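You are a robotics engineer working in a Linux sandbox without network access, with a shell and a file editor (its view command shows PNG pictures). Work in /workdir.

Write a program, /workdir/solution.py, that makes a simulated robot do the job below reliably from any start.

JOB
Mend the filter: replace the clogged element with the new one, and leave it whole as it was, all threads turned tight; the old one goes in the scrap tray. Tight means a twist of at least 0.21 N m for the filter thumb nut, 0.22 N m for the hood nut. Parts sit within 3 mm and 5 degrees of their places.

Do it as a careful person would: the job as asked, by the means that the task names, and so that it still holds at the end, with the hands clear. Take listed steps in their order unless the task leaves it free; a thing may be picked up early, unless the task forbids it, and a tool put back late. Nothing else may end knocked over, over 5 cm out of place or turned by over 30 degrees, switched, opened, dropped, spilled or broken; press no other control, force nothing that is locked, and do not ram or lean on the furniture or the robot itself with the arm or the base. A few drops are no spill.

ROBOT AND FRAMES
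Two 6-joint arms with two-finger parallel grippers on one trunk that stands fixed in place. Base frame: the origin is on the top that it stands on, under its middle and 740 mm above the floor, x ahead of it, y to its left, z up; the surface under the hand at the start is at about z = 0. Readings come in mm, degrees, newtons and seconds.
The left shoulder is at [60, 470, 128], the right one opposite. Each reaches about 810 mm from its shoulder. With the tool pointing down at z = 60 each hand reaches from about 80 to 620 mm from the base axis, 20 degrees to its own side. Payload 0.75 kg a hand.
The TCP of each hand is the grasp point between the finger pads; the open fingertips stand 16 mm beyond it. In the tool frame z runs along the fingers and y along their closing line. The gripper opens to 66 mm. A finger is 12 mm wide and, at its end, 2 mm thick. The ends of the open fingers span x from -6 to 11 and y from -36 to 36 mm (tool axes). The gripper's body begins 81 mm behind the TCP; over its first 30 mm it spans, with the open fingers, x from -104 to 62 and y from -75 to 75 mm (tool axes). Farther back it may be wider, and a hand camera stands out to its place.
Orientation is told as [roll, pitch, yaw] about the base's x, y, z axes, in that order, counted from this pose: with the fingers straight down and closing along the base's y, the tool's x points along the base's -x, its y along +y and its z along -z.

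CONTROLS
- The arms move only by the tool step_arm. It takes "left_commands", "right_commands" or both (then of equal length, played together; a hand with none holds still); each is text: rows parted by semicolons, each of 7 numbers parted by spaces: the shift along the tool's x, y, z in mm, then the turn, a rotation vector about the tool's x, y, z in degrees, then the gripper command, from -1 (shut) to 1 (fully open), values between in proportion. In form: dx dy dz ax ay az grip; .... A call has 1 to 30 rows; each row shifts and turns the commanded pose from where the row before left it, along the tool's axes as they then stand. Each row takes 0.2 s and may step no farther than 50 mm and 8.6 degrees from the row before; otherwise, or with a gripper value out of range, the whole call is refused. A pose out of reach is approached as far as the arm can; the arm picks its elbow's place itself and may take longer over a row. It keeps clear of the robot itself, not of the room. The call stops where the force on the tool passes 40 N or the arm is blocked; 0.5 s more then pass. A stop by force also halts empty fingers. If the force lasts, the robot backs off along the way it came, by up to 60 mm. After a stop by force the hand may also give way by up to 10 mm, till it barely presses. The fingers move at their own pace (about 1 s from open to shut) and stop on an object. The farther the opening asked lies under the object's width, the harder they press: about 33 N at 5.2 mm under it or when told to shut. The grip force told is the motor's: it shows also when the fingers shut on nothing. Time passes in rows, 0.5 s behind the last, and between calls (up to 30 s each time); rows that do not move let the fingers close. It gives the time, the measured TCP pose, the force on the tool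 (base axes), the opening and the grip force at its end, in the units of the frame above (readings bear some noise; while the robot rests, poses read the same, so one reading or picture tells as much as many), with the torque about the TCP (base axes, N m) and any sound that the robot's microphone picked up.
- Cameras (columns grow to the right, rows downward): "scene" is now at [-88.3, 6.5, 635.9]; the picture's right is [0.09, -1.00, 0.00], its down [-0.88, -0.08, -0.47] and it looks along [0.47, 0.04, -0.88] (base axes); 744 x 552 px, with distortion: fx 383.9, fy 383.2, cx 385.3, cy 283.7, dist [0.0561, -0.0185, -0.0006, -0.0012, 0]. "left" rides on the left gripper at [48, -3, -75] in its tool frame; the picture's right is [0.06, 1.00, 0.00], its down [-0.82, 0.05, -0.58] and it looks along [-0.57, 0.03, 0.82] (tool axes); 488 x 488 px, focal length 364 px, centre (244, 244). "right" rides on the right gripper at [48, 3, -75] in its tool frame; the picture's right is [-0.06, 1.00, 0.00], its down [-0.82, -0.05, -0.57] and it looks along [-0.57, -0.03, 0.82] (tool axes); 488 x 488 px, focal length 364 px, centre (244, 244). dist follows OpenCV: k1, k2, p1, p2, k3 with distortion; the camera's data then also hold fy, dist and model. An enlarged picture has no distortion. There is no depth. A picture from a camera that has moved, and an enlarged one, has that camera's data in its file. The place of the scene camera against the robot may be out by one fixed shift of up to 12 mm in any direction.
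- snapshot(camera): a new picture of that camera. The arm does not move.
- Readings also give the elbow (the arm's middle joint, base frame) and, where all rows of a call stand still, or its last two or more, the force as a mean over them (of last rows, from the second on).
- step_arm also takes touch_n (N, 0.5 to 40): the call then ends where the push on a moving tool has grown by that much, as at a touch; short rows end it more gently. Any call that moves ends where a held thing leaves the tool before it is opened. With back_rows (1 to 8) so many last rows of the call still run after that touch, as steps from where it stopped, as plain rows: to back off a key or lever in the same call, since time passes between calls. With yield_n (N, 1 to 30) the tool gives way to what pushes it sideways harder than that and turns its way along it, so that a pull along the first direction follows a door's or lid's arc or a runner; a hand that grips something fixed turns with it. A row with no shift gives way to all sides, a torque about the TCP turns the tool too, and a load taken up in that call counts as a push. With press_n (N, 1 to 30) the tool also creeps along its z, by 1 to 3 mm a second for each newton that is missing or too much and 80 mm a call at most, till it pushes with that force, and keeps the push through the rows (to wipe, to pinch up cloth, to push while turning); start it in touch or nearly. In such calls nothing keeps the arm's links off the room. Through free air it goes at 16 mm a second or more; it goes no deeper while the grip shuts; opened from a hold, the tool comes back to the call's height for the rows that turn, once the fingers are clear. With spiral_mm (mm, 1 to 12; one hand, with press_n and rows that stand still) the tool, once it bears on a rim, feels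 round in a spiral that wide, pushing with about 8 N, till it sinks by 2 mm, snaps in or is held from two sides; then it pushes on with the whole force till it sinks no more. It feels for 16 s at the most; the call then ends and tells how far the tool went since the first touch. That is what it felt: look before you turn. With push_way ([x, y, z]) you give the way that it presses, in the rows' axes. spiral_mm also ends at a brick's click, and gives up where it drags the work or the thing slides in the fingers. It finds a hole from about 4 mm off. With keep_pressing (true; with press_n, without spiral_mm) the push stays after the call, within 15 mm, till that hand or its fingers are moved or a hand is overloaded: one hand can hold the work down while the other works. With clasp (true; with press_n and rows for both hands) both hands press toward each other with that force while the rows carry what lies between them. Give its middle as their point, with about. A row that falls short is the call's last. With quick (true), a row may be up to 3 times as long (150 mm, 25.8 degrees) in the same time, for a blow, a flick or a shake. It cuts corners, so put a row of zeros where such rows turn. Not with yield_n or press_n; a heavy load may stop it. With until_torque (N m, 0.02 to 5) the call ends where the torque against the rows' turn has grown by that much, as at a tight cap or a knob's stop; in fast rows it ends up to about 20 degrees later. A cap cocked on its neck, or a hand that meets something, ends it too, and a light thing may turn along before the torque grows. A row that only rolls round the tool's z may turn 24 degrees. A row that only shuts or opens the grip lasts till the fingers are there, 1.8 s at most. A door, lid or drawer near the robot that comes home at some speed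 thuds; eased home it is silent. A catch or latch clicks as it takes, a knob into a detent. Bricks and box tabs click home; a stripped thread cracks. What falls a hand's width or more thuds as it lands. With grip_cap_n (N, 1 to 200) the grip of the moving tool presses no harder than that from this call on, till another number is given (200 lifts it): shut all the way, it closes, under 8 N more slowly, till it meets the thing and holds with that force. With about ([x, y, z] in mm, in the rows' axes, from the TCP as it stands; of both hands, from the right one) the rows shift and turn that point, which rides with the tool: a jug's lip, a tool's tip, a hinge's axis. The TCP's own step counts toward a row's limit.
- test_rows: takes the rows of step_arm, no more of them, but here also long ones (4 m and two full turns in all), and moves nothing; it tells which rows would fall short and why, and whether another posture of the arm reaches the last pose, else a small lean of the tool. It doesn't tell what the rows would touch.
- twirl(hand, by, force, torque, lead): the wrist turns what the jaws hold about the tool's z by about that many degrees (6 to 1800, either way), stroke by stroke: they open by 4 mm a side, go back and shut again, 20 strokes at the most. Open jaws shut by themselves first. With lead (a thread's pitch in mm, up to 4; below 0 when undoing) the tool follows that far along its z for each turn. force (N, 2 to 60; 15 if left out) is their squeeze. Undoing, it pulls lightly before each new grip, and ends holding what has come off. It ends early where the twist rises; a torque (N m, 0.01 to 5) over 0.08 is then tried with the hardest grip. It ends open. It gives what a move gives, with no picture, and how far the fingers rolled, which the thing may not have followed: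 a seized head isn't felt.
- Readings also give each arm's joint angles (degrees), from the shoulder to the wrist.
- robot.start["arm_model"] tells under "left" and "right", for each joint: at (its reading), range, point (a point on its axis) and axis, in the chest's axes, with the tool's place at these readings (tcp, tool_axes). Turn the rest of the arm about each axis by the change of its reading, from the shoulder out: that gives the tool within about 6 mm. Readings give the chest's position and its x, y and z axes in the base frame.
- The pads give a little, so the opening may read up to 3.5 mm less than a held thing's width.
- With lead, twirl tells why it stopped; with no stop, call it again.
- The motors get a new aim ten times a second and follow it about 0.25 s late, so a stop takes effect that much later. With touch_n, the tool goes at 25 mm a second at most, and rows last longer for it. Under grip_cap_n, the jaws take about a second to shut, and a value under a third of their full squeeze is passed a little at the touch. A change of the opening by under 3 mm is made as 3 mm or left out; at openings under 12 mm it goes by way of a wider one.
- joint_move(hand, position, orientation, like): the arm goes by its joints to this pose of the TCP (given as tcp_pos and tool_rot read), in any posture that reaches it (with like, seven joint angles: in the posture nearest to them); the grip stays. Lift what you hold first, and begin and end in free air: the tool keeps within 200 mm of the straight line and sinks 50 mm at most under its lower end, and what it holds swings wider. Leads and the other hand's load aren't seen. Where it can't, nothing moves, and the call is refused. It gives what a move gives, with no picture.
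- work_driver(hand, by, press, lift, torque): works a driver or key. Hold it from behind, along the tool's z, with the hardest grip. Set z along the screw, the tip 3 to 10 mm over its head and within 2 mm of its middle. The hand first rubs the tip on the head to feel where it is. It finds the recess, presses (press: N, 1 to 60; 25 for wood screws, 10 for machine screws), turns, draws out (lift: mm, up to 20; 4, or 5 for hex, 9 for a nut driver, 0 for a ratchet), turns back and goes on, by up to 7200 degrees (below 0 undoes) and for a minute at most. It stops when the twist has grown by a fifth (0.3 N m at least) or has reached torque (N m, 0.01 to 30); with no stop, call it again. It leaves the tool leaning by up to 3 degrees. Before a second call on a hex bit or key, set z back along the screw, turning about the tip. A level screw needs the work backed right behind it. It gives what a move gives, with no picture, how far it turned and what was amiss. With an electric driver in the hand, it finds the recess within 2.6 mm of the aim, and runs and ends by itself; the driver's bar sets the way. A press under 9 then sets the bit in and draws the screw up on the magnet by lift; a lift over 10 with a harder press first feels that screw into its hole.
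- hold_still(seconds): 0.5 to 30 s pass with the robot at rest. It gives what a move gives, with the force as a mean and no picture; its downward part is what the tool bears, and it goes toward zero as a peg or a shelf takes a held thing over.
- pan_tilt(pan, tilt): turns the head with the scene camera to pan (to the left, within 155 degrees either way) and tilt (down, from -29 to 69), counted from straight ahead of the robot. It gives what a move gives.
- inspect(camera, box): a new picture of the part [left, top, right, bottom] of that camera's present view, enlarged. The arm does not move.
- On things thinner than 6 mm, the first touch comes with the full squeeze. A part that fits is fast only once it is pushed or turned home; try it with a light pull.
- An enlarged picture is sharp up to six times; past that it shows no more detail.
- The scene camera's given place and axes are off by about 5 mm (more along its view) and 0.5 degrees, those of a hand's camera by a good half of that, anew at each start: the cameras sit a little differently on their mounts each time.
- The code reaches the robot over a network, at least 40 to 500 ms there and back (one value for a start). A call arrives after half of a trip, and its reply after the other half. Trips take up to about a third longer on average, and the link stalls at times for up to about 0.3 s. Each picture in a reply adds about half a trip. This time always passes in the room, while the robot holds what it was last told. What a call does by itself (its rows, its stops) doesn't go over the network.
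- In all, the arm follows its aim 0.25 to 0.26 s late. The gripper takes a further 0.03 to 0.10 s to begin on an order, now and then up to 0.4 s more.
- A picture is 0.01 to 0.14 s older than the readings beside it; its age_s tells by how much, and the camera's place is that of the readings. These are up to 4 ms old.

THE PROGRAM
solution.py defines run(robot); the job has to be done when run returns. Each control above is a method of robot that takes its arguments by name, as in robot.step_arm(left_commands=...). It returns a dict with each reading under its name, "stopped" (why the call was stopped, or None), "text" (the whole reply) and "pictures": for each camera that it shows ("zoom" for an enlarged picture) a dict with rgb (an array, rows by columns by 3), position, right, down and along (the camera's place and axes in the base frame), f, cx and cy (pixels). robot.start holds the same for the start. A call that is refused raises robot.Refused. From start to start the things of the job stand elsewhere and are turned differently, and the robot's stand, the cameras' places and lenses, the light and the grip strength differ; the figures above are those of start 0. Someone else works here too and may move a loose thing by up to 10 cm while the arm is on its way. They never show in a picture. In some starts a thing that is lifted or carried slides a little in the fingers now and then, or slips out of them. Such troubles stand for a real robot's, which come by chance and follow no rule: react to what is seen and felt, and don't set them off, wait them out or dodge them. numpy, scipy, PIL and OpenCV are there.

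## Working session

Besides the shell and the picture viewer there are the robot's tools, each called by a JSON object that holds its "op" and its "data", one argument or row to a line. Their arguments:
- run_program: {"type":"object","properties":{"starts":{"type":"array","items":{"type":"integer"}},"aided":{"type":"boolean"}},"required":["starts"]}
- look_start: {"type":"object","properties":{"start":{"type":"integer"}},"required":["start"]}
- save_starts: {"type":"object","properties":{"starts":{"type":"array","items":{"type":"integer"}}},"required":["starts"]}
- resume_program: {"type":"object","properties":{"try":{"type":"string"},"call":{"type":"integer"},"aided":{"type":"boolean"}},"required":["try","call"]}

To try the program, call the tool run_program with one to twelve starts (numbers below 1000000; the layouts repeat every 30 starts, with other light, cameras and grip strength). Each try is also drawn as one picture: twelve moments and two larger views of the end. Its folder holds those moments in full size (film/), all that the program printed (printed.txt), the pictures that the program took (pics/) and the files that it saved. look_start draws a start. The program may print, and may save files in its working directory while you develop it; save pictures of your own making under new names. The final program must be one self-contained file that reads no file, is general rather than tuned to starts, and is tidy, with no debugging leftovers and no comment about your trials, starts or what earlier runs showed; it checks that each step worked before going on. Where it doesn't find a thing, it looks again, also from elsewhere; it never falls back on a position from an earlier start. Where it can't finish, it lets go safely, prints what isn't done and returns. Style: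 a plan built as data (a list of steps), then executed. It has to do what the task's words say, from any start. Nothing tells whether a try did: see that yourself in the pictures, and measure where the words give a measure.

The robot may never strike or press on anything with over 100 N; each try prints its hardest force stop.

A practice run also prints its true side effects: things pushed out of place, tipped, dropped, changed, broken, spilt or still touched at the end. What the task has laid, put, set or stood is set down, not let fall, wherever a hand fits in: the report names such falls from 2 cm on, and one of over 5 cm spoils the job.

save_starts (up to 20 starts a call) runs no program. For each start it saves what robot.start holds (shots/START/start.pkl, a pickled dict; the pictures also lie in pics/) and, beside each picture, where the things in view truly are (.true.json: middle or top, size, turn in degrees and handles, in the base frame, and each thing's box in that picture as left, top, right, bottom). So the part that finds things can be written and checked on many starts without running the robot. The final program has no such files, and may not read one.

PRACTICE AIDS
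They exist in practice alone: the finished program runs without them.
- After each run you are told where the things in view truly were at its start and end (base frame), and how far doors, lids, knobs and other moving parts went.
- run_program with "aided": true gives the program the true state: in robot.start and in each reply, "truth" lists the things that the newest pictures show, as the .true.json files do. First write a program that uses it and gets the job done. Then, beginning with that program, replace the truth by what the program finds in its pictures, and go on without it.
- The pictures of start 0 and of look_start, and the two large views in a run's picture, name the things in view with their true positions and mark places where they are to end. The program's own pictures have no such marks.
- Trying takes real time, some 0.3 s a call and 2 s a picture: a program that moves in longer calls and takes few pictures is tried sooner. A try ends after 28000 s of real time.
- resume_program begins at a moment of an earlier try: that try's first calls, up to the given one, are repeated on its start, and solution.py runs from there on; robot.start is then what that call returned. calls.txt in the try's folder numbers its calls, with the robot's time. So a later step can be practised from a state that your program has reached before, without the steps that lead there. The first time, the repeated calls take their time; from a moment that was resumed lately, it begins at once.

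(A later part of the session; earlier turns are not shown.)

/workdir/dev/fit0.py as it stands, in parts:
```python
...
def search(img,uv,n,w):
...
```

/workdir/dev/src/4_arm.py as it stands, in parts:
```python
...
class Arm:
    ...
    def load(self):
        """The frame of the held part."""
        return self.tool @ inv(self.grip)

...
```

{"op": "run_program", "data": {
  "starts": [10,11,12,13,14,15,16,17,18,19,20,21],
  "aided": true
}}

```text
start 10: the program ran to its end; ended at 727 s after 392 calls; force stops 0; side effects: mist element old is still touched; picture: runs/027_start10/film.png
truly, at the start (base frame, mm): new element middle [296.0, -173.0, 23.0], turned 78.0 degrees; baffle disc middle [270.0, -50.0, 78.0], turned -90.0 degrees; charcoal cartridge middle [270.0, -50.0, 92.0], turned -90.0 degrees; filter hood middle [270.0, -50.0, 85.0], turned -90.0 degrees; hood nut middle [270.0, -50.0, 160.0], turned -90.0 degrees; clogged element middle [270.0, -50.0, 51.0], turned -90.0 degrees; scrap tray top [336.0, 160.0, 4.0], turned -99.0 degrees; scrap tray middle [336.0, 160.0, 15.0], turned -99.0 degrees
truly, at the end (base frame, mm): new element middle [296.0, -173.0, 23.0], turned 78.0 degrees; baffle disc middle [291.0, -275.0, 5.0], turned -112.0 degrees; charcoal cartridge middle [398.0, -214.0, 10.0], turned -141.0 degrees; clamp disc middle [125.0, -172.0, 5.0], turned -75.0 degrees; filter hood middle [475.0, -605.0, 65.0], turned -173.0 degrees; filter thumb nut middle [215.0, -216.0, 7.0], turned -13.0 degrees; hood nut middle [124.0, -81.0, 10.0], turned 98.0 degrees; clogged element middle [330.0, 155.0, 71.0], turned -88.0 degrees; scrap tray top [336.0, 160.0, 4.0], turned -99.0 degrees; scrap tray middle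 [336.0, 160.0, 15.0], turned -99.0 degrees; filter leaflet middle [606.0, 64.0, 133.0], turned -108.0 degrees
GAVE UP 7
['318:the scrap tray is not where it was', '341:the scrap tray is not where it was', '365:the scrap tray is not where it was', '390:the scrap tray is not where it was']

start 11: the program ran to its end; ended at 402 s after 202 calls; force stops 0; side effects: none; picture: runs/027_start11/film.png
truly, at the start (base frame, mm): new element middle [104.0, -137.0, 23.0], turned 62.0 degrees; baffle disc middle [270.0, -50.0, 78.0], turned -90.0 degrees; charcoal cartridge middle [270.0, -50.0, 92.0], turned -90.0 degrees; filter hood middle [270.0, -50.0, 85.0], turned -90.0 degrees; hood nut middle [270.0, -50.0, 160.0], turned -90.0 degrees; clogged element middle [270.0, -50.0, 51.0], turned -90.0 degrees; scrap tray top [329.0, 183.0, 4.0], turned -59.0 degrees; scrap tray middle [329.0, 183.0, 15.0], turned -59.0 degrees; filter leaflet middle [542.0, -157.0, 133.0], turned -88.0 degrees
truly, at the end (base frame, mm): new element middle [104.0, -137.0, 23.0], turned 62.0 degrees; baffle disc middle [270.0, -50.0, 78.0], turned -90.0 degrees; charcoal cartridge middle [270.0, -50.0, 92.0], turned -90.0 degrees; clamp disc middle [270.0, -50.0, 107.0], turned -90.0 degrees; filter hood middle [270.0, -50.0, 85.0], turned -91.0 degrees; filter thumb nut middle [270.0, -50.0, 118.0], turned -90.0 degrees; hood nut middle [268.0, -212.0, 10.0], turned 74.0 degrees; clogged element middle [270.0, -50.0, 51.0], turned -90.0 degrees; scrap tray top [329.0, 183.0, 4.0], turned -59.0 degrees; scrap tray middle [329.0, 183.0, 15.0], turned -59.0 degrees; filter leaflet middle [542.0, -157.0, 133.0], turned -88.0 degrees
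GAVE UP 3
['114:the right arm was stopped (stopped in row 7 (right hand): the held thing left the tool; the commanded pose is now the measured one)', '128:the filter hood is not to be seen', '144:the filter does not look as it should', '162:the filter does not look as it should', '181:the filter does not look as it should', '200:the filter does not look as it should']

start 12: the program ran to its end; ended at 785 s after 364 calls; force stops 0; side effects: none; picture: runs/027_start12/film.png
truly, at the start (base frame, mm): new element middle [127.0, 39.0, 23.0], turned -80.0 degrees; baffle disc middle [270.0, 0.0, 78.0], turned -90.0 degrees; charcoal cartridge middle [270.0, 0.0, 92.0], turned -90.0 degrees; filter hood middle [270.0, 0.0, 85.0], turned -90.0 degrees; hood nut middle [270.0, 0.0, 160.0], turned -90.0 degrees; clogged element middle [270.0, 0.0, 51.0], turned -90.0 degrees; scrap tray top [310.0, 245.0, 4.0], turned -103.0 degrees; scrap tray middle [310.0, 245.0, 15.0], turned -103.0 degrees; filter leaflet middle [533.0, 76.0, 133.0], turned -97.0 degrees
truly, at the end (base frame, mm): new element middle [127.0, 39.0, 23.0], turned -80.0 degrees; baffle disc middle [181.0, 274.0, 5.0], turned -55.0 degrees; charcoal cartridge middle [332.0, 380.0, 10.0], turned 35.0 degrees; clamp disc middle [78.0, 198.0, 5.0], turned -110.0 degrees; filter hood middle [465.0, 564.0, 65.0], turned -10.0 degrees; filter thumb nut middle [168.0, 183.0, 7.0], turned 84.0 degrees; hood nut middle [125.0, 121.0, 10.0], turned 66.0 degrees; clogged element middle [270.0, -1.0, 51.0], turned -93.0 degrees; scrap tray top [310.0, 245.0, 4.0], turned -103.0 degrees; scrap tray middle [310.0, 245.0, 15.0], turned -103.0 degrees
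GAVE UP 7
['312:the left arm was stopped (stopped in row 12 (left hand): the held thing left the tool; the commanded pose is now the measured one)', '329:the clogged element is not to be seen', '345:the clogged element is not to be seen', '362:the clogged element is not to be seen']

start 13: the program ran to its end; ended at 742 s after 402 calls; force stops 0; side effects: mist element old is still touched; picture: runs/027_start13/film.png
truly, at the start (base frame, mm): new element middle [184.0, 143.0, 23.0], turned -177.0 degrees; baffle disc middle [270.0, 50.0, 78.0], turned -90.0 degrees; charcoal cartridge middle [270.0, 50.0, 92.0], turned -90.0 degrees; filter hood middle [270.0, 50.0, 85.0], turned -90.0 degrees; hood nut middle [270.0, 50.0, 160.0], turned -90.0 degrees; clogged element middle [270.0, 50.0, 51.0], turned -90.0 degrees; scrap tray top [239.0, 273.0, 4.0], turned -67.0 degrees; scrap tray middle [239.0, 273.0, 15.0], turned -67.0 degrees; filter leaflet middle [509.0, 173.0, 133.0], turned -104.0 degrees
truly, at the end (base frame, mm): new element middle [184.0, 143.0, 23.0], turned -177.0 degrees; baffle disc middle [290.0, 448.0, 5.0], turned -29.0 degrees; charcoal cartridge middle [337.0, 357.0, 10.0], turned -23.0 degrees; clamp disc middle [70.0, 221.0, 5.0], turned -112.0 degrees; filter hood middle [423.0, 568.0, 65.0], turned -12.0 degrees; filter thumb nut middle [99.0, 147.0, 7.0], turned 48.0 degrees; hood nut middle [117.0, 71.0, 10.0], turned 57.0 degrees; clogged element middle [233.0, 272.0, 78.0], turned -69.0 degrees; scrap tray top [239.0, 273.0, 4.0], turned -67.0 degrees; scrap tray middle [239.0, 273.0, 15.0], turned -67.0 degrees; filter leaflet middle [509.0, 173.0, 133.0], turned -104.0 degrees
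GAVE UP 7
['330:the scrap tray is not where it was', '352:the scrap tray is not where it was', '375:the scrap tray is not where it was', '400:the scrap tray is not where it was']

start 14: the program ran to its end; ended at 827 s after 364 calls; force stops 0; side effects: mist element old is still touched; picture: runs/027_start14/film.png
truly, at the start (base frame, mm): new element middle [363.0, -256.0, 23.0], turned -11.0 degrees; baffle disc middle [270.0, -100.0, 78.0], turned -90.0 degrees; charcoal cartridge middle [270.0, -100.0, 92.0], turned -90.0 degrees; filter hood middle [270.0, -100.0, 85.0], turned -90.0 degrees; hood nut middle [270.0, -100.0, 160.0], turned -90.0 degrees; clogged element middle [270.0, -100.0, 51.0], turned -90.0 degrees; scrap tray top [195.0, 157.0, 4.0], turned -89.0 degrees; filter leaflet middle [568.0, -169.0, 133.0], turned -84.0 degrees
truly, at the end (base frame, mm): new element middle [363.0, -256.0, 23.0], turned -11.0 degrees; baffle disc middle [380.0, -388.0, 5.0], turned -136.0 degrees; charcoal cartridge middle [290.0, -344.0, 10.0], turned -121.0 degrees; clamp disc middle [125.0, -224.0, 5.0], turned -74.0 degrees; filter hood middle [471.0, -599.0, 65.0], turned -166.0 degrees; filter thumb nut middle [274.0, -255.0, 7.0], turned 6.0 degrees; hood nut middle [122.0, -132.0, 10.0], turned 102.0 degrees; clogged element middle [198.0, 155.0, 76.0], turned -73.0 degrees; scrap tray top [195.0, 157.0, 4.0], turned -89.0 degrees; scrap tray middle [195.0, 157.0, 15.0], turned -89.0 degrees
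GAVE UP 7
['295:the scrap tray is not where it was', '316:the scrap tray is not where it was', '339:the scrap tray is not where it was', '362:the scrap tray is not where it was']

start 15: the program ran to its end; ended at 727 s after 367 calls; force stops 0; side effects: mist element old is still touched; picture: runs/027_start15/film.png
truly, at the start (base frame, mm): new element middle [327.0, -244.0, 23.0], turned 35.0 degrees; baffle disc middle [270.0, -100.0, 78.0], turned -90.0 degrees; charcoal cartridge middle [270.0, -100.0, 92.0], turned -90.0 degrees; filter hood middle [270.0, -100.0, 85.0], turned -90.0 degrees; hood nut middle [270.0, -100.0, 160.0], turned -90.0 degrees; clogged element middle [270.0, -100.0, 51.0], turned -90.0 degrees; scrap tray top [237.0, 120.0, 4.0], turned -96.0 degrees; filter leaflet middle [613.0, -196.0, 133.0], turned -102.0 degrees
truly, at the end (base frame, mm): new element middle [327.0, -244.0, 23.0], turned 35.0 degrees; baffle disc middle [343.0, -407.0, 5.0], turned -137.0 degrees; charcoal cartridge middle [284.0, -331.0, 10.0], turned -119.0 degrees; clamp disc middle [117.0, -224.0, 5.0], turned -75.0 degrees; filter hood middle [459.0, -605.0, 65.0], turned -168.0 degrees; filter thumb nut middle [236.0, -257.0, 7.0], turned -13.0 degrees; hood nut middle [116.0, -131.0, 10.0], turned 101.0 degrees; clogged element middle [235.0, 121.0, 81.0], turned -83.0 degrees; scrap tray top [237.0, 120.0, 4.0], turned -96.0 degrees; scrap tray middle [237.0, 120.0, 15.0], turned -96.0 degrees
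GAVE UP 7
['302:the scrap tray is not where it was', '323:the scrap tray is not where it was', '345:the scrap tray is not where it was', '365:the scrap tray is not where it was']

start 16: the program ran to its end; ended at 1481 s after 750 calls; force stops 1, the hardest at 40 N; side effects: none; picture: runs/027_start16/film.png
truly, at the start (base frame, mm): new element middle [181.0, -257.0, 23.0], turned 16.0 degrees; baffle disc middle [170.0, -100.0, 78.0], turned -90.0 degrees; charcoal cartridge middle [170.0, -100.0, 92.0], turned -90.0 degrees; filter hood middle [170.0, -100.0, 85.0], turned -90.0 degrees; hood nut middle [170.0, -100.0, 160.0], turned -90.0 degrees; clogged element middle [170.0, -100.0, 51.0], turned -90.0 degrees; scrap tray top [162.0, 78.0, 4.0], turned -53.0 degrees; filter leaflet middle [448.0, -138.0, 133.0], turned -94.0 degrees
truly, at the end (base frame, mm): new element middle [170.0, -100.0, 51.0], turned 30.0 degrees; baffle disc middle [170.0, -100.0, 78.0], turned -91.0 degrees; charcoal cartridge middle [170.0, -101.0, 92.0], turned -85.0 degrees; clamp disc middle [170.0, -101.0, 106.0], turned -84.0 degrees; filter hood middle [170.0, -100.0, 85.0], turned -91.0 degrees; filter thumb nut middle [170.0, -100.0, 118.0], turned 78.0 degrees; hood nut middle [170.0, -100.0, 160.0], turned -75.0 degrees; clogged element middle [162.0, 78.0, 27.0], turned -84.0 degrees; scrap tray top [162.0, 78.0, 4.0], turned -53.0 degrees
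DONE
[]

start 17: the program ran to its end; ended at 769 s after 398 calls; force stops 0; side effects: mist element old is still touched; picture: runs/027_start17/film.png
truly, at the start (base frame, mm): new element middle [177.0, -243.0, 23.0], turned 68.0 degrees; baffle disc middle [170.0, -50.0, 78.0], turned -90.0 degrees; charcoal cartridge middle [170.0, -50.0, 92.0], turned -90.0 degrees; filter hood middle [170.0, -50.0, 85.0], turned -90.0 degrees; hood nut middle [170.0, -50.0, 160.0], turned -90.0 degrees; clogged element middle [170.0, -50.0, 51.0], turned -90.0 degrees; scrap tray top [106.0, 180.0, 4.0], turned -120.0 degrees; filter leaflet middle [492.0, -143.0, 133.0], turned -106.0 degrees
truly, at the end (base frame, mm): new element middle [177.0, -243.0, 23.0], turned 68.0 degrees; baffle disc middle [260.0, -506.0, 5.0], turned -178.0 degrees; charcoal cartridge middle [232.0, -326.0, 10.0], turned -77.0 degrees; filter hood middle [412.0, -599.0, 65.0], turned 173.0 degrees; filter thumb nut middle [99.0, -207.0, 7.0], turned 60.0 degrees; hood nut middle [263.0, -221.0, 10.0], turned 52.0 degrees; clogged element middle [113.0, 179.0, 72.0], turned -80.0 degrees; scrap tray top [106.0, 180.0, 4.0], turned -120.0 degrees; scrap tray middle [106.0, 180.0, 15.0], turned -120.0 degrees
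GAVE UP 7
['326:the scrap tray is not where it was', '350:the scrap tray is not where it was', '372:the scrap tray is not where it was', '396:the scrap tray is not where it was']

start 18: the program ran to its end; ended at 884 s after 370 calls; force stops 1, the hardest at 42 N; side effects: mist element old is still touched; picture: runs/027_start18/film.png
truly, at the start (base frame, mm): new element middle [184.0, -177.0, 23.0], turned -148.0 degrees; baffle disc middle [170.0, -50.0, 78.0], turned -90.0 degrees; charcoal cartridge middle [170.0, -50.0, 92.0], turned -90.0 degrees; filter hood middle [170.0, -50.0, 85.0], turned -90.0 degrees; hood nut middle [170.0, -50.0, 160.0], turned -90.0 degrees; clogged element middle [170.0, -50.0, 51.0], turned -90.0 degrees; scrap tray top [194.0, 191.0, 4.0], turned -115.0 degrees; filter leaflet middle [426.0, -173.0, 133.0], turned -101.0 degrees; scrap tray middle [194.0, 191.0, 15.0], turned -115.0 degrees
truly, at the end (base frame, mm): new element middle [184.0, -177.0, 23.0], turned -148.0 degrees; baffle disc middle [308.0, -462.0, 5.0], turned 146.0 degrees; charcoal cartridge middle [140.0, -283.0, 10.0], turned -175.0 degrees; clamp disc middle [397.0, -477.0, 5.0], turned 118.0 degrees; filter hood middle [275.0, -598.0, 65.0], turned 163.0 degrees; hood nut middle [97.0, -220.0, 10.0], turned 67.0 degrees; clogged element middle [190.0, 192.0, 71.0], turned -87.0 degrees; scrap tray top [194.0, 191.0, 4.0], turned -115.0 degrees; scrap tray middle [194.0, 191.0, 15.0], turned -115.0 degrees; filter leaflet middle [426.0, -173.0, 133.0], turned -101.0 degrees
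GAVE UP 7
['301:the scrap tray is not where it was', '322:the scrap tray is not where it was', '345:the scrap tray is not where it was', '368:the scrap tray is not where it was']

start 19: the program ran to its end; ended at 1524 s after 771 calls; force stops 0; side effects: none; picture: runs/027_start19/film.png
truly, at the start (base frame, mm): new element middle [170.0, -128.0, 23.0], turned 106.0 degrees; baffle disc middle [220.0, 0.0, 78.0], turned -90.0 degrees; charcoal cartridge middle [220.0, 0.0, 92.0], turned -90.0 degrees; filter hood middle [220.0, 0.0, 85.0], turned -90.0 degrees; hood nut middle [220.0, 0.0, 160.0], turned -90.0 degrees; clogged element middle [220.0, 0.0, 51.0], turned -90.0 degrees; scrap tray top [151.0, 161.0, 4.0], turned -57.0 degrees; filter leaflet middle [451.0, 131.0, 133.0], turned -75.0 degrees; scrap tray middle [151.0, 161.0, 15.0], turned -57.0 degrees
truly, at the end (base frame, mm): new element middle [220.0, -1.0, 51.0], turned 104.0 degrees; baffle disc middle [220.0, -1.0, 78.0], turned -94.0 degrees; charcoal cartridge middle [220.0, 0.0, 92.0], turned -92.0 degrees; filter hood middle [219.0, 0.0, 85.0], turned -93.0 degrees; hood nut middle [220.0, 0.0, 160.0], turned -64.0 degrees; clogged element middle [152.0, 160.0, 27.0], turned -80.0 degrees; scrap tray top [152.0, 161.0, 4.0], turned -57.0 degrees
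DONE
[]

start 20: the program ran to its end; ended at 765 s after 389 calls; force stops 0; side effects: mist element old is still touched; picture: runs/027_start20/film.png
truly, at the start (base frame, mm): new element middle [201.0, -153.0, 23.0], turned 5.0 degrees; baffle disc middle [170.0, 0.0, 78.0], turned -90.0 degrees; charcoal cartridge middle [170.0, 0.0, 92.0], turned -90.0 degrees; filter hood middle [170.0, 0.0, 85.0], turned -90.0 degrees; hood nut middle [170.0, 0.0, 160.0], turned -90.0 degrees; clogged element middle [170.0, 0.0, 51.0], turned -90.0 degrees; scrap tray top [75.0, 251.0, 4.0], turned -90.0 degrees; filter leaflet middle [516.0, -24.0, 133.0], turned -88.0 degrees; scrap tray middle [75.0, 251.0, 15.0], turned -90.0 degrees
truly, at the end (base frame, mm): new element middle [201.0, -153.0, 23.0], turned 5.0 degrees; baffle disc middle [302.0, -283.0, 5.0], turned -128.0 degrees; charcoal cartridge middle [211.0, -252.0, 10.0], turned -110.0 degrees; clamp disc middle [285.0, -192.0, 5.0], turned -140.0 degrees; filter hood middle [423.0, -570.0, 65.0], turned 177.0 degrees; filter thumb nut middle [316.0, -121.0, 7.0], turned -14.0 degrees; hood nut middle [104.0, -162.0, 10.0], turned 37.0 degrees; clogged element middle [74.0, 250.0, 83.0], turned -103.0 degrees; scrap tray top [75.0, 251.0, 4.0], turned -90.0 degrees; scrap tray middle [75.0, 251.0, 15.0], turned -90.0 degrees; gasket carton middle [600.0, -550.0, 35.0], turned -95.0 degrees
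GAVE UP 7
['321:the scrap tray is not where it was', '342:the scrap tray is not where it was', '364:the scrap tray is not where it was', '387:the scrap tray is not where it was']

start 21: the program ran to its end; ended at 773 s after 383 calls; force stops 1, the hardest at 43 N; side effects: mist element old is still touched; picture: runs/027_start21/film.png
truly, at the start (base frame, mm): new element middle [148.0, -297.0, 23.0], turned -41.0 degrees; baffle disc middle [270.0, -100.0, 78.0], turned -90.0 degrees; charcoal cartridge middle [270.0, -100.0, 92.0], turned -90.0 degrees; filter hood middle [270.0, -100.0, 85.0], turned -90.0 degrees; hood nut middle [270.0, -100.0, 160.0], turned -90.0 degrees; clogged element middle [270.0, -100.0, 51.0], turned -90.0 degrees; scrap tray top [156.0, 32.0, 4.0], turned -96.0 degrees; filter leaflet middle [494.0, -111.0, 133.0], turned -84.0 degrees
truly, at the end (base frame, mm): new element middle [148.0, -297.0, 23.0], turned -41.0 degrees; baffle disc middle [280.0, -355.0, 5.0], turned -124.0 degrees; charcoal cartridge middle [72.0, -204.0, 10.0], turned -64.0 degrees; clamp disc middle [73.0, -205.0, 25.0], turned -46.0 degrees; filter hood middle [443.0, -600.0, 65.0], turned -161.0 degrees; filter thumb nut middle [263.0, -267.0, 7.0], turned 9.0 degrees; hood nut middle [118.0, -129.0, 10.0], turned 105.0 degrees; clogged element middle [157.0, 32.0, 76.0], turned -63.0 degrees; scrap tray top [156.0, 32.0, 4.0], turned -96.0 degrees; scrap tray middle [156.0, 32.0, 15.0], turned -96.0 degrees; filter leaflet middle [494.0, -111.0, 133.0], turned -84.0 degrees
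GAVE UP 7
['205:the right arm was stopped (stopped in row 11 (right hand): the held thing left the tool; the commanded pose is now the measured one)', '229:the right arm was stopped (stopped in row 13 (right hand): the force on the tool passed its limit at 43 N (the readings are from after the stop); the commanded pose is now the measured one)', '312:the scrap tray is not where it was', '334:the scrap tray is not where it was', '359:the scrap tray is not where it was', '381:the scrap tray is not where it was']
```

```bash
cd /workdir/runs; for s in 11 12; do echo "--- $s"; grep -n -m1 -B5 -A4 TROUBLE 027_start$s/log.txt | cut -c1-220; done; echo; sed -n '/set_aside clamp/,/set_aside baffle/p' 027_start21/log.txt | cut -c1-330; grep -h "  tray" 027_start*/log.txt | grep -v "tray 1.00\|tray 0.9" | cut -c1-100 | awk 'NR%4==1'; grep -h -B2 -A2 "passed its limit" 027_start1[68]/log.txt | cut -c1-200; grep -h MOVED 027_*/log.txt | cut -c1-150 | head -n 20
```

```text
--- 11
36-[103]   part [0.79] [ 274.2 -210.1   -0.2] true [268.0, -212.0] z0.0 tilt 0 yaw 74.0
37-[104] == set_aside filter hood t 223.3
38-[109]   cal right 0.75 [ 0.1 -0.   0.6] [ 0.7 -0.2  0.2 -2.1  0.4  2.8  8.6  5.2 -0.4]
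39-[113]   grasp right w 27.4 miss [ 0.4 -0.2  0.2]
40-[114]     stopped: stopped in row 7 (right hand): the held thing left the tool; the commanded pose is now the measured one
41:[114] TROUBLE the right arm was stopped (stopped in row 7 (right hand): the held thing left the tool; the commanded pose is now the measured one) [] [('right', 0.0), ('left', 66.1)]
42-[116]     true [270.0, -50.0] z20.0 tilt 0 yaw -91.0
43-[125]   tray 1.00 [331.9 182.6] old true [329.0, 183.0] z0.0 tilt 0 yaw -59.0
44-[128]   survey {'hood nut': ([273.0, -210.0, 0.0], 0), 'new element': ([109.0, -134.0, 0.0], 0)} tray [331.9 182.6] leaflet [ 453.8 -159.8]
45-[128] TROUBLE the filter hood is not to be seen [] [('right', 23.9), ('left', 66.1)]
--- 12
89-[302]   part [0.9] [183.8 284.4   0.4] true [181.0, 274.0] z0.0 tilt 0 yaw -55.0
90-[303] == scrap clogged element t 660.7
91-[307]   cal left 0.80 [-0.5 -0.3 -0.7] [-0.3 -0.5  0.2  3.1 -0.2 -2.1  4.7 13.2  0.1]
92-[311]   grasp left w 48.5 miss [-1.4 -0.  -0.1]
93-[312]     stopped: stopped in row 12 (left hand): the held thing left the tool; the commanded pose is now the measured one
94:[312] TROUBLE the left arm was stopped (stopped in row 12 (left hand): the held thing left the tool; the commanded pose is now the measured one) [] [('right', 66.0), ('left', 7.1)]
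95-[314]     true [270.0, -1.0] z28.0 tilt 0 yaw -93.0
96-[323]   tray 1.00 [308.3 250. ] true [310.0, 245.0] z0.0 tilt 0 yaw -103.0
97-[329]   survey {'charcoal cartridge': ([335.0, 389.0, 0.0], 0), 'baffle disc': ([184.0, 284.0, 0.0], 0), 'filter thumb nut': ([170.0, 192.0, 0.0], 0), 'hood nut': ([126.0, 130.0, 0.0], 0), 'new element': ([127.0, 47.0
98-[329] TROUBLE the clogged element is not to be seen [] [('right', 66.0), ('left', 31.3)]

[195] == set_aside clamp disc t 414.8
[200]   cal right 0.84 [ 0.2  0.1 -0.1] [-0.2 -0.3  0.4  3.4 -0.7  5.  10.9 -9.6  0.4]
[204]   grasp right w 38.8 miss [-0.8 -0.7 -1.1]
[205]     stopped: stopped in row 11 (right hand): the held thing left the tool; the commanded pose is now the measured one
[205] TROUBLE the right arm was stopped (stopped in row 11 (right hand): the held thing left the tool; the commanded pose is now the measured one) [] [('right', 5.4), ('left', 66.0)]
[207]     true [270.0, -101.0] z102.0 tilt 0 yaw -74.0
[218]   tray 1.00 [161.3  27.2] old true [156.0, 32.0] z0.0 tilt 0 yaw -96.0
[224]   survey {'hood nut': ([125.0, -135.0, 0.0], 0), 'filter thumb nut': ([271.0, -272.0, 0.0], 0), 'new element': ([155.0, -302.0, 0.0], 0), 'filter hood': ([451.0, -604.0, 0.0], 0), 'clamp disc': ([175.0, -317.0, 0.0], 0)} tray [161.3  27.2] leaflet [ 405.8 -124.9]
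[224] == set_aside charcoal cartridge t 458.0
[228]   cal right 0.80 [-0.3 -0.4  0.6] [ -0.2  -0.3   0.5   3.4  -0.8   5.   10.7 -10.    1. ]
[229]     stopped: stopped in row 13 (right hand): the force on the tool passed its limit at 43 N (the readings are from after the stop); the commanded pose is now the measured one
[229] TROUBLE the right arm was stopped (stopped in row 13 (right hand): the force on the tool passed its limit at 43 N (the readings are from after the stop); the commanded pose is now the measured one) [] [('right', 29.2), ('left', 66.0)]
[231]     true [271.0, -99.0] z82.0 tilt 0 yaw -90.0
[240]   tray 1.00 [160.1  27.9] old true [156.0, 32.0] z0.0 tilt 0 yaw -96.0
[246]   survey {'hood nut': ([124.0, -135.0, 0.0], 0), 'filter thumb nut': ([271.0, -272.0, 0.0], 0), 'new element': ([155.0, -302.0, 0.0], 0), 'filter hood': ([451.0, -604.0, 0.0], 0), 'clamp disc': ([175.0, -317.0, 0.0], 0)} tray [160.1  27.9] leaflet [ 406.  -125.1]
[250]   cal right 0.70 [-0.2 -0.5  0.4] [ -0.2  -0.3   0.5   3.4  -0.8   5.   10.4 -10.6   1.1]
[256]   grasp right w 44.9 miss [-0.1  0.2 -0.1]
[259]   load [0.63] slid [-1.2  0.  -1.7] [-0.2  1.4  0. ] w 44.9 at [ 277.4 -104.1  173. ] true [272.0, -99.0] z171.0 tilt 0 yaw -90.0
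[263]   load [0.62] slid [-1.1  0.  -2. ] [-0.3  1.4  0. ] w 44.9 at [  77.2 -211.6   53. ] true [71.0, -204.0] z50.0 tilt 1 yaw -64.0
[267]   feel True F [-0.3 -3.5 29.9] tw -0.08 load [  78.7 -210.1    2.4]
[271]     !! MOVED charcoal cartridge [71.0, -204.0, 61.0] -> [72.0, -204.0, 10.0] tilt 0
[271]     !! MOVED clamp disc [71.0, -205.0, 75.0] -> [73.0, -205.0, 25.0] tilt 0
[271]   part [0.67] [  78.2 -211.3    2.9] true [72.0, -204.0] z0.0 tilt 0 yaw -64.0
[272] == set_aside baffle disc t 552.0
[341]   tray 0.86 [363.9 217.8] true [336.0, 160.0] z0.0 tilt 0 yaw -99.0
[375]   tray 0.86 [281.7 232.4] true [239.0, 273.0] z0.0 tilt 0 yaw -67.0
[304]   tray 0.79 [151.5 164.7] true [151.0, 161.0] z0.0 tilt 0 yaw -57.0
[280]   load [0.92] slid [-0.9 -0.1 -2.3] [ 0.5 -0.5  0. ] w 51.5 at [174.3 -94.3 173.9] true [169.0, -100.0] z172.0 tilt 0 yaw -91.0
[284]   load [0.96] slid [-1.1 -0.1 -2.1] [ 0.4 -0.6  0. ] w 51.5 at [ 259.3 -511.3   54.5] true [243.0, -521.0] z54.0 tilt 1 yaw -174.0
[288]     stopped: stopped in row 2 (right hand): the force on the tool passed its limit at 40 N (the readings are from after the stop); the commanded pose is now the measured one
[288]   feel True F [-0.3  0.5  4.6] tw 0.11 load [ 260.8 -510.1    0.3]
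[293]     !! MOVED baffle disc [243.0, -521.0, 59.0] -> [244.0, -519.0, 5.0] tilt 0
--
[241]   load [0.9] slid [0.5 0.1 1.3] [ 0.1 -0.9  0. ] w 43.3 at [166.3 -55.2 169.9] true [170.0, -51.0] z170.0 tilt 0 yaw -90.0
[245]   load [0.97] slid [0.5 0.  1.3] [ 0.1 -0.8  0. ] w 43.3 at [ 138.6 -288.9   54.3] true [140.0, -282.0] z55.0 tilt 1 yaw -174.0
[250]     stopped: stopped in row 2 (right hand): the force on the tool passed its limit at 42 N (the readings are from after the stop); the commanded pose is now the measured one
[250]   feel True F [3.1 0.4 5. ] tw 0.02 load [ 139.2 -285.7   -1.2]
[255]     !! MOVED charcoal cartridge [140.0, -282.0, 65.0] -> [140.0, -283.0, 10.0] tilt 0
[116]     !! MOVED hood nut [124.0, -82.0, 66.0] -> [124.0, -81.0, 10.0] tilt 0
[220]     !! MOVED filter thumb nut [215.0, -218.0, 61.0] -> [215.0, -216.0, 7.0] tilt 0
[246]     !! MOVED clamp disc [125.0, -173.0, 59.0] -> [125.0, -172.0, 5.0] tilt 0
[273]     !! MOVED charcoal cartridge [396.0, -215.0, 64.0] -> [398.0, -214.0, 10.0] tilt 0
[300]     !! MOVED baffle disc [292.0, -279.0, 58.0] -> [291.0, -275.0, 5.0] tilt 0
[103]     !! MOVED hood nut [270.0, -214.0, 65.0] -> [268.0, -212.0, 10.0] tilt 0
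[116]     !! MOVED hood nut [122.0, 124.0, 66.0] -> [125.0, 121.0, 10.0] tilt 0
[218]     !! MOVED filter thumb nut [166.0, 183.0, 63.0] -> [168.0, 183.0, 7.0] tilt 0
[246]     !! MOVED clamp disc [76.0, 199.0, 60.0] -> [78.0, 198.0, 5.0] tilt 0
[273]     !! MOVED charcoal cartridge [329.0, 382.0, 64.0] -> [332.0, 380.0, 10.0] tilt 0
[302]     !! MOVED baffle disc [183.0, 277.0, 59.0] -> [181.0, 274.0, 5.0] tilt 0
[125]     !! MOVED hood nut [115.0, 72.0, 62.0] -> [117.0, 71.0, 10.0] tilt 0
[233]     !! MOVED filter thumb nut [98.0, 147.0, 62.0] -> [99.0, 147.0, 7.0] tilt 0
[257]     !! MOVED clamp disc [69.0, 219.0, 58.0] -> [70.0, 221.0, 5.0] tilt 0
[287]     !! MOVED charcoal cartridge [339.0, 357.0, 64.0] -> [337.0, 357.0, 10.0] tilt 0
[313]     !! MOVED baffle disc [290.0, 448.0, 58.0] -> [290.0, 448.0, 5.0] tilt 0
[99]     !! MOVED hood nut [122.0, -133.0, 65.0] -> [122.0, -132.0, 10.0] tilt 0
[198]     !! MOVED filter thumb nut [271.0, -255.0, 60.0] -> [274.0, -255.0, 7.0] tilt 0
[226]     !! MOVED clamp disc [121.0, -226.0, 57.0] -> [125.0, -224.0, 5.0] tilt 0
[252]     !! MOVED charcoal cartridge [289.0, -345.0, 64.0] -> [290.0, -344.0, 10.0] tilt 0
```

```bash
cd /workdir/dev && cat > st.py <<'EOF'
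import re,sys,glob,numpy as np,collections
np.set_printoptions(precision=2,suppress=True,linewidth=200)
S=collections.defaultdict(list)
for f in sorted(sum([glob.glob(f'../runs/{r}*/log.txt') for r in sys.argv[1:]],[])):
    step=''; last=None
    for l in open(f):
        if '== ' in l: step=l.split('== ')[1].split(' t ')[0]; last=None
        m=re.search(r'load \[(.*?)\] slid \[(.*?)\] \[(.*?)\] w',l)
        if m:
            sh=eval('['+m[1]+']'); v=np.array((m[2]+' '+m[3]).split(),float); S['load '+step.split(' ',1)[1]].append(sh[-1])
            if len(sh)>1 or (last is not None and np.abs(v-last).max()>2.5) or np.abs(v).max()>4: print(f[8:-8],step,l.strip()[:150])
            last=v
        m=re.search(r'part \[(.*?)\]',l)
        if m: S['part '+step.split(' ',1)[1]].append(eval('['+m[1]+']')[-1])
        m=re.search(r'cal \w+ ([\d.]+)',l)
        if m: S['cal '+step].append(float(m[1]))
        m=re.search(r'feel True F \[(.*?)\] tw .* load \[(.*?)\]',l)
        if m and step.startswith('put_on'): S['z '+step].append(round(float(m[2].split()[2]),1))
for k in sorted(S): print(k,len(S[k]),np.sort(S[k])[:4],'med',np.median(S[k]).round(2),np.sort(S[k])[-3:] if k[0]=='z' else '')
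EOF
python3 st.py 027 026; python3 - <<'EOF'
import pickle,numpy as np
L=pickle.load(open('/workdir/runs/027_start18/log.pkl','rb'))
for n,k,r in L[245:251]: print(n,k.get('right_commands','')[-130:],r.get('right_tcp_pos'),r.get('right_ft_force'))
EOF
```

```text
026_start3 set_aside filter hood [121]   load [0.73] slid [-2.   0.1  2.3] [-0.   1.2  0. ] w 26.4 at [ 437.8 -586.    50.2] true [443.0, -578.0] z51.0 tilt 0 yaw 179.0
026_start3 set_aside clamp disc [234]   load [0.83] slid [-1.1  0.   0. ] [-0.1  2.5  0. ] w 37.6 at [ 317.8 -436.5   52.4] true [322.0, -428.0] z52.0 tilt 4 yaw 127.0
026_start7 set_aside baffle disc [254]   load [0.97] slid [-0.2 -0.1  3.9] [ 0.1 -0.1  0. ] w 51.0 at [ 455.  -316.1   49.6] true [450.0, -319.0] z49.0 tilt 2 yaw -144.0
027_start18 scrap clogged element [322]   load [0.71] slid [-2.7  0.   3.3] [-0.3 -3.1 -0. ] w 47.4 at [183.8 188.1  54.1] true [189.0, 191.0] z52.0 tilt 2 yaw -86.0
027_start18 scrap clogged element [345]   load [0.72] slid [-2.9  0.   8. ] [-0.1 -0.1 -0. ] w 47.4 at [178.5 115.3  33.5] true [182.0, 118.0] z30.0 tilt 3 yaw -166.0
027_start18 scrap clogged element [368]   load [0.77] slid [-4.   0.1 10.8] [-0.   3.6  0. ] w 47.4 at [185.  190.3  50.1] true [190.0, 192.0] z47.0 tilt 3 yaw -87.0
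cal prepare None 161 [0.4  0.42 0.42 0.43] med 0.75 
cal put_on baffle disc 7 [0.65 0.73 0.75 0.77] med 0.77 
cal put_on charcoal cartridge 6 [0.66 0.72 0.72 0.79] med 0.76 
cal put_on clamp disc 7 [0.67 0.71 0.79 0.8 ] med 0.8 
cal put_on filter hood 6 [0.38 0.45 0.6  0.65] med 0.62 
cal put_on filter thumb nut 6 [0.7  0.74 0.74 0.76] med 0.75 
cal put_on hood nut 6 [0.76 0.77 0.78 0.8 ] med 0.79 
cal put_on new element 6 [0.47 0.55 0.74 0.76] med 0.75 
cal scrap clogged element 18 [0.21 0.56 0.65 0.68] med 0.77 
cal set_aside baffle disc 18 [0.58 0.69 0.7  0.73] med 0.76 
cal set_aside charcoal cartridge 19 [0.58 0.64 0.67 0.67] med 0.76 
cal set_aside clamp disc 18 [0.55 0.76 0.78 0.78] med 0.82 
cal set_aside filter hood 19 [0.59 0.67 0.67 0.7 ] med 0.74 
cal set_aside filter thumb nut 22 [0.21 0.23 0.23 0.23] med 0.82 
cal set_aside hood nut 20 [0.44 0.77 0.78 0.8 ] med 0.84 
cal tighten filter thumb nut 6 [0.69 0.69 0.7  0.73] med 0.72 
cal tighten hood nut 6 [0.68 0.7  0.76 0.8 ] med 0.78 
load baffle disc 45 [0.72 0.81 0.84 0.88] med 0.95 
load charcoal cartridge 44 [0.62 0.63 0.74 0.75] med 0.89 
load clamp disc 43 [0.61 0.62 0.62 0.62] med 0.83 
load clogged element 56 [0.65 0.68 0.69 0.69] med 0.78 
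load filter hood 44 [0.6  0.69 0.72 0.72] med 0.8 
load filter thumb nut 44 [0.85 0.87 0.88 0.89] med 0.94 
load hood nut 48 [0.78 0.81 0.81 0.82] med 0.9 
load new element 9 [0.55 0.66 0.73 0.74] med 0.75 
part baffle disc 26 [0.89 0.9  0.9  0.9 ] med 0.96 
part charcoal cartridge 26 [0.67 0.67 0.88 0.9 ] med 0.95 
part clamp disc 25 [0.6  0.67 0.67 0.7 ] med 0.74 
part clogged element 7 [0.66 0.84 0.85 0.85] med 0.85 
part filter hood 26 [0.53 0.69 0.73 0.74] med 0.82 
part filter thumb nut 26 [0.83 0.86 0.87 0.89] med 0.94 
part hood nut 27 [0.69 0.73 0.78 0.78] med 0.85 
part new element 11 [0.68 0.69 0.74 0.78] med 0.79 
z put_on baffle disc 5 [73.7 74.2 74.5 75.6] med 74.5 [ 74.5  75.6 145.4]
z put_on charcoal cartridge 4 [83.1 83.2 83.5 83.8] med 83.35 [83.2 83.5 83.8]
z put_on clamp disc 5 [102.5 102.7 102.8 103.1] med 102.8 [102.8 103.1 154.9]
z put_on filter hood 4 [20.1 20.1 20.2 21. ] med 20.15 [20.1 20.2 21. ]
z put_on filter thumb nut 8 [117.3 117.6 118.1 118.2] med 118.45 [119.2 119.8 119.8]
z put_on hood nut 8 [155.6 156.6 157.3 157.4] med 157.4 [158.  159.6 159.8]
z put_on new element 4 [28.8 28.9 29.1 29.9] med 29.0 [28.9 29.1 29.9]
step_arm -0.0624 0.0260 -1.0000; -0.2422 0.1503 2.1607 -0.0291 -0.0317 0.0128 -1.0000; -0.1210 0.0745 1.0804 -0.0145 -0.0160 0.0063 -1.0000 [140.8, -283.9, 33.4] [2.3, 0.2, 6.9]
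step_arm -1.8660 7.4667 -4.1954 -1.1333 -0.3248 -0.0608 -1.0000 [141.7, -281.7, 33.7] [-3.2, -7.4, -2.1]
step_arm 0.8222 -7.2991 6.9899 1.0795 0.3170 0.4145 -1.0000; -0.2755 -0.0953 2.4754 -0.0026 -0.0276 0.0184 -1.0000 [140.8, -284.2, 28.1] [-0.6, 1.7, 6.8]
step_arm -0.2839 -0.0665 2.4849 -0.0026 -0.0279 0.0182 -1.0000; -0.2764 -0.0961 2.4752 -0.0024 -0.0285 0.0180 -1.0000 [141.4, -283.7, 23.3] [-0.6, 1.7, 10.0]
step_arm -0.2847 -0.0672 2.4846 -0.0024 -0.0288 0.0178 -1.0000; -0.2772 -0.0969 2.4749 -0.0021 -0.0295 0.0176 -1.0000 [141.6, -283.2, 23.0] [3.1, 0.4, 5.0]
step_arm 00 0.0000 0.0000 0.0000 1.0000; 0.0000 0.0000 0.0000 0.0000 0.0000 0.0000 1.0000; 0.0000 0.0000 0.0000 0.0000 0.0000 0.0000 1.0000 [142.1, -282.6, 23.6] [-2.4, 0.7, -7.0]
```

```bash
cd /workdir/dev && ls && wc -l src/* spy.py && cat src/1_geometry.py src/2_parts.py
```

```text
V.pkl
V2.pkl
VF.pkl
a1.py
a10.py
a2.py
a3.py
a4.py
a5.py
a6.py
a7.py
a8.py
a9.py
b1.py
b2.py
b3.py
b4.py
base0.py
build.sh
c1.py
c2.py
c3.py
dbg.py
f1.py
f2.py
fit0.py
kin.py
layouts.py
lib.py
lib0.py
m.png
mont.py
off.py
s1.py
s2.py
s3.py
s4.py
s5.py
spy.py
src
st.py
t.py
t1.py
vis0.py
x1.py
x2.py
x3.py
x4.py
x5.py
x6.py
x6lib.py
x7.py
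x8.py
x9.py
   92 src/1_geometry.py
   94 src/2_parts.py
  268 src/3_vision.py
  325 src/4_arm.py
  206 src/5_bench.py
  434 src/6_job.py
  114 spy.py
 1533 total
"""Mend the mist filter: take it apart, swap the clogged element for the new one, build it up again.

Lengths are in mm, angles in degrees, forces in N. Poses are 4 x 4 matrices; a part's frame lies
in the middle of its underside, with z along its axis.
"""
from dataclasses import dataclass
from functools import cached_property
from itertools import product

import cv2
import numpy as np
from numpy.linalg import inv, norm
from scipy.spatial import ConvexHull
from scipy.spatial.transform import Rotation


class Trouble(Exception):
    """A step did not work out."""


# ---------------------------------------------------------------- geometry

UP, STILL = np.array([0.0, 0.0, 1.0]), np.zeros(3)
FINGERS_DOWN = np.diag([-1.0, 1.0, -1.0])


def pose(place=(0, 0, 0), axes=np.eye(3)):
    matrix = np.eye(4)
    matrix[:3, :3], matrix[:3, 3] = axes, place
    return matrix


def standing(place, heading=0.0):
    return pose(place, spin(2, heading))


def spin(axis, degrees):
    """Rotation matrix about axis 0, 1 or 2."""
    c, s = np.cos(np.radians(degrees)), np.sin(np.radians(degrees))
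    i, j = (axis + 1) % 3, (axis + 2) % 3
    matrix = np.eye(3)
    matrix[i, i], matrix[i, j], matrix[j, i], matrix[j, j] = c, -s, s, c
    return matrix


def turned(vector):
    return Rotation.from_rotvec(vector, degrees=True).as_matrix()


def turn_of(axes):
    return Rotation.from_matrix(axes).as_rotvec(degrees=True)


def carried(frame, points):
    """Points given in a frame, told in that frame's parent."""
    return np.asarray(points, float) @ frame[:3, :3].T + frame[:3, 3]


def shifted(frame, by):
    return pose(frame[:3, 3] + by, frame[:3, :3])


def nudged(frame, change):
    """The frame shifted by change[:3] and turned about its origin by change[3:], in the parent's axes."""
    return pose(frame[:3, 3] + change[:3], turned(change[3:6]) @ frame[:3, :3])


def squared(frame, toward):
    """The frame spun about its own z till its y points as nearly as it can that way."""
    x = np.cross(toward, frame[:3, 2])
    x /= norm(x)
    return pose(frame[:3, 3], np.c_[x, np.cross(frame[:3, 2], x), frame[:3, 2]])


def tilt_of(frame):
    return np.degrees(np.arccos(np.clip(frame[2, 2], -1, 1)))


def bearing(vector):
    return np.degrees(np.arctan2(vector[1], vector[0]))


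def tool_axes(heading, lean=0.0):
    """Fingers down, the camera looking toward the heading, the fingertips leaning that way too."""
    return spin(2, heading) @ spin(1, -lean) @ FINGERS_DOWN


def between(start, end, share):
    turn = turn_of(end[:3, :3] @ start[:3, :3].T)
    return nudged(start, share * np.r_[end[:3, 3] - start[:3, 3], turn])


# ---------------------------------------------------------------- the things of the job

@dataclass(frozen=True)
class Shape:
    """A thing as a pile of round tiers (radius, from z, to z) and a convex block."""
    name: str
    tiers: tuple = ()
    block: tuple = ()           # the block's corners
    rings: tuple = ()           # further round edges that it shows: (radius, z)
    lines: tuple = ()           # straight edges that it shows: (from, to)
    clear: tuple = ()           # tiers of clear plastic

    @cached_property
    def hull(self):
        """Points on its outside."""
        rim = np.array([spin(2, angle)[:, 0] for angle in range(0, 360, 30)])
        rims = [rim * radius + z * UP for radius, *ends in self.tiers + self.clear for z in ends]
        return np.vstack(rims + [np.reshape(self.block, (-1, 3))])

    @cached_property
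    def faces(self):
        return ConvexHull(self.block).equations

    @property
    def height(self):
        return self.hull[:, 2].max()

    @property
    def radius(self):
        return norm(self.hull[:, :2], axis=1).max()

    def gaps(self, points):
        """How far points, given in its own frame, lie outside it."""
        out, z = norm(points[:, :2], axis=1), points[:, 2]
        gaps = [(points @ self.faces[:, :3].T + self.faces[:, 3]).max(1)] if self.block else []
        for radius, foot, top in self.tiers + self.clear:
            beyond = np.stack([out - radius, np.maximum(foot - z, z - top)])
            gaps.append(norm(np.maximum(beyond, 0), axis=0) + np.minimum(beyond.max(0), 0))
        return np.min(gaps, 0)


@dataclass(frozen=True)
class Part(Shape):
    """A part of the filter, and how it is handled."""
    seat: float = 0.0           # height of its underside in the whole filter
    width: float = 0.0          # where the fingers take it
    tips: float = 0.0           # height of the fingertips then, over its underside
    leans: tuple = (0,)         # of the hand that puts it on or takes it off
    weight: float = 0.3
    warm: bool = False          # whether it is yellow or brown
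    pitch: float = 0.0          # a nut's thread
    tight: float = 0.0          # and the twist that it needs, in N m

    def grip(self, lean):
        """The tool's pose in the part's frame."""
        axes = tool_axes(0, lean)
        return pose(self.tips * UP - axes @ [0.7 if self.pitch else 2, 0, TIP], axes)


def rectangle(x, y, z):
    return ((x, y, z), (-x, y, z), (-x, -y, z), (x, -y, z))


def outline(corners):
    return tuple(zip(corners, corners[1:] + corners[:1]))


TIP = 16.5                      # the fingertips' reach beyond the TCP
ROD_TOP = 157.0
SPIGOT_TOP = 35.0               # the boss on the base that centres the element
TRAY_FLOOR = 4.0

BASE = Shape("filter base", ((40, 6, 20), (32.1, 20, 28), (11.7, 28, 34.7), (4, 34.7, 116.6), (2.9, 116.6, 156)),
             block=rectangle(50, 65, 0) + rectangle(50, 65, 10), lines=outline(rectangle(49.8, 65, 6)))
TRAY = Shape("scrap tray", block=rectangle(70, 55, 0) + rectangle(70, 55, 30))
LEAFLET = Shape("leaflet", block=tuple((x, y, z) for x, z in ((0, 0), (153, 265), (193, 0)) for y in (-210, 210)))
POLE = Shape("camera pole", ((48, 0, 12),), block=rectangle(32, 32, 0) + tuple((x - 140, y, z) for x, y, z in rectangle(32, 32, 600)))
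PLINTH = Shape("foot of an arm", ((105, 0, 25), (75, 25, 150)))

ELEMENT = dict(tiers=((25, 0.4, 3), (24.4, 3, 41.4), (25, 41.4, 44.5)), rings=((12.65, 44.2),),
               seat=28, width=50, tips=34, leans=(28, 35, 42))
OLD_ELEMENT = Part("clogged element", warm=True, **ELEMENT)
NEW_ELEMENT = Part("new element", **ELEMENT)
BAFFLE = Part("baffle disc", ((27, 0.4, 8.5),), rings=((4.6, 8.3),), seat=73, width=54, tips=2.5, warm=True)
CHARCOAL = Part("charcoal cartridge", ((23, 0.4, 19.6),), rings=((4.6, 19.3),), seat=82, width=46, tips=6)
CLAMP = Part("clamp disc", ((20, 0.4, 8.6),), rings=((4.7, 8.4),), seat=102, width=40, tips=2.5)
THUMB_NUT = Part("filter thumb nut", ((8, 0, 3.3), (13.8, 3.3, 13.6)), rings=((5.2, 13.6),),
                 seat=111, width=28, tips=4, warm=True, pitch=1.25, tight=0.21)
HOOD = Part("filter hood", ((37.5, 110.5, 115), (13.9, 115, 130)), rings=((4.3, 130),), clear=((37.5, 0, 110.5),),
            seat=20, width=28, tips=118.5, leans=(20, 28), weight=1.0)
HOOD_NUT = Part("hood nut", ((9, 0, 7), (17.6, 7, 18.2), (16, 18.2, 20)), seat=150, width=36, tips=6, pitch=1.0, tight=0.22)
AS_FOUND = (OLD_ELEMENT, BAFFLE, CHARCOAL, CLAMP, THUMB_NUT, HOOD, HOOD_NUT)
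```

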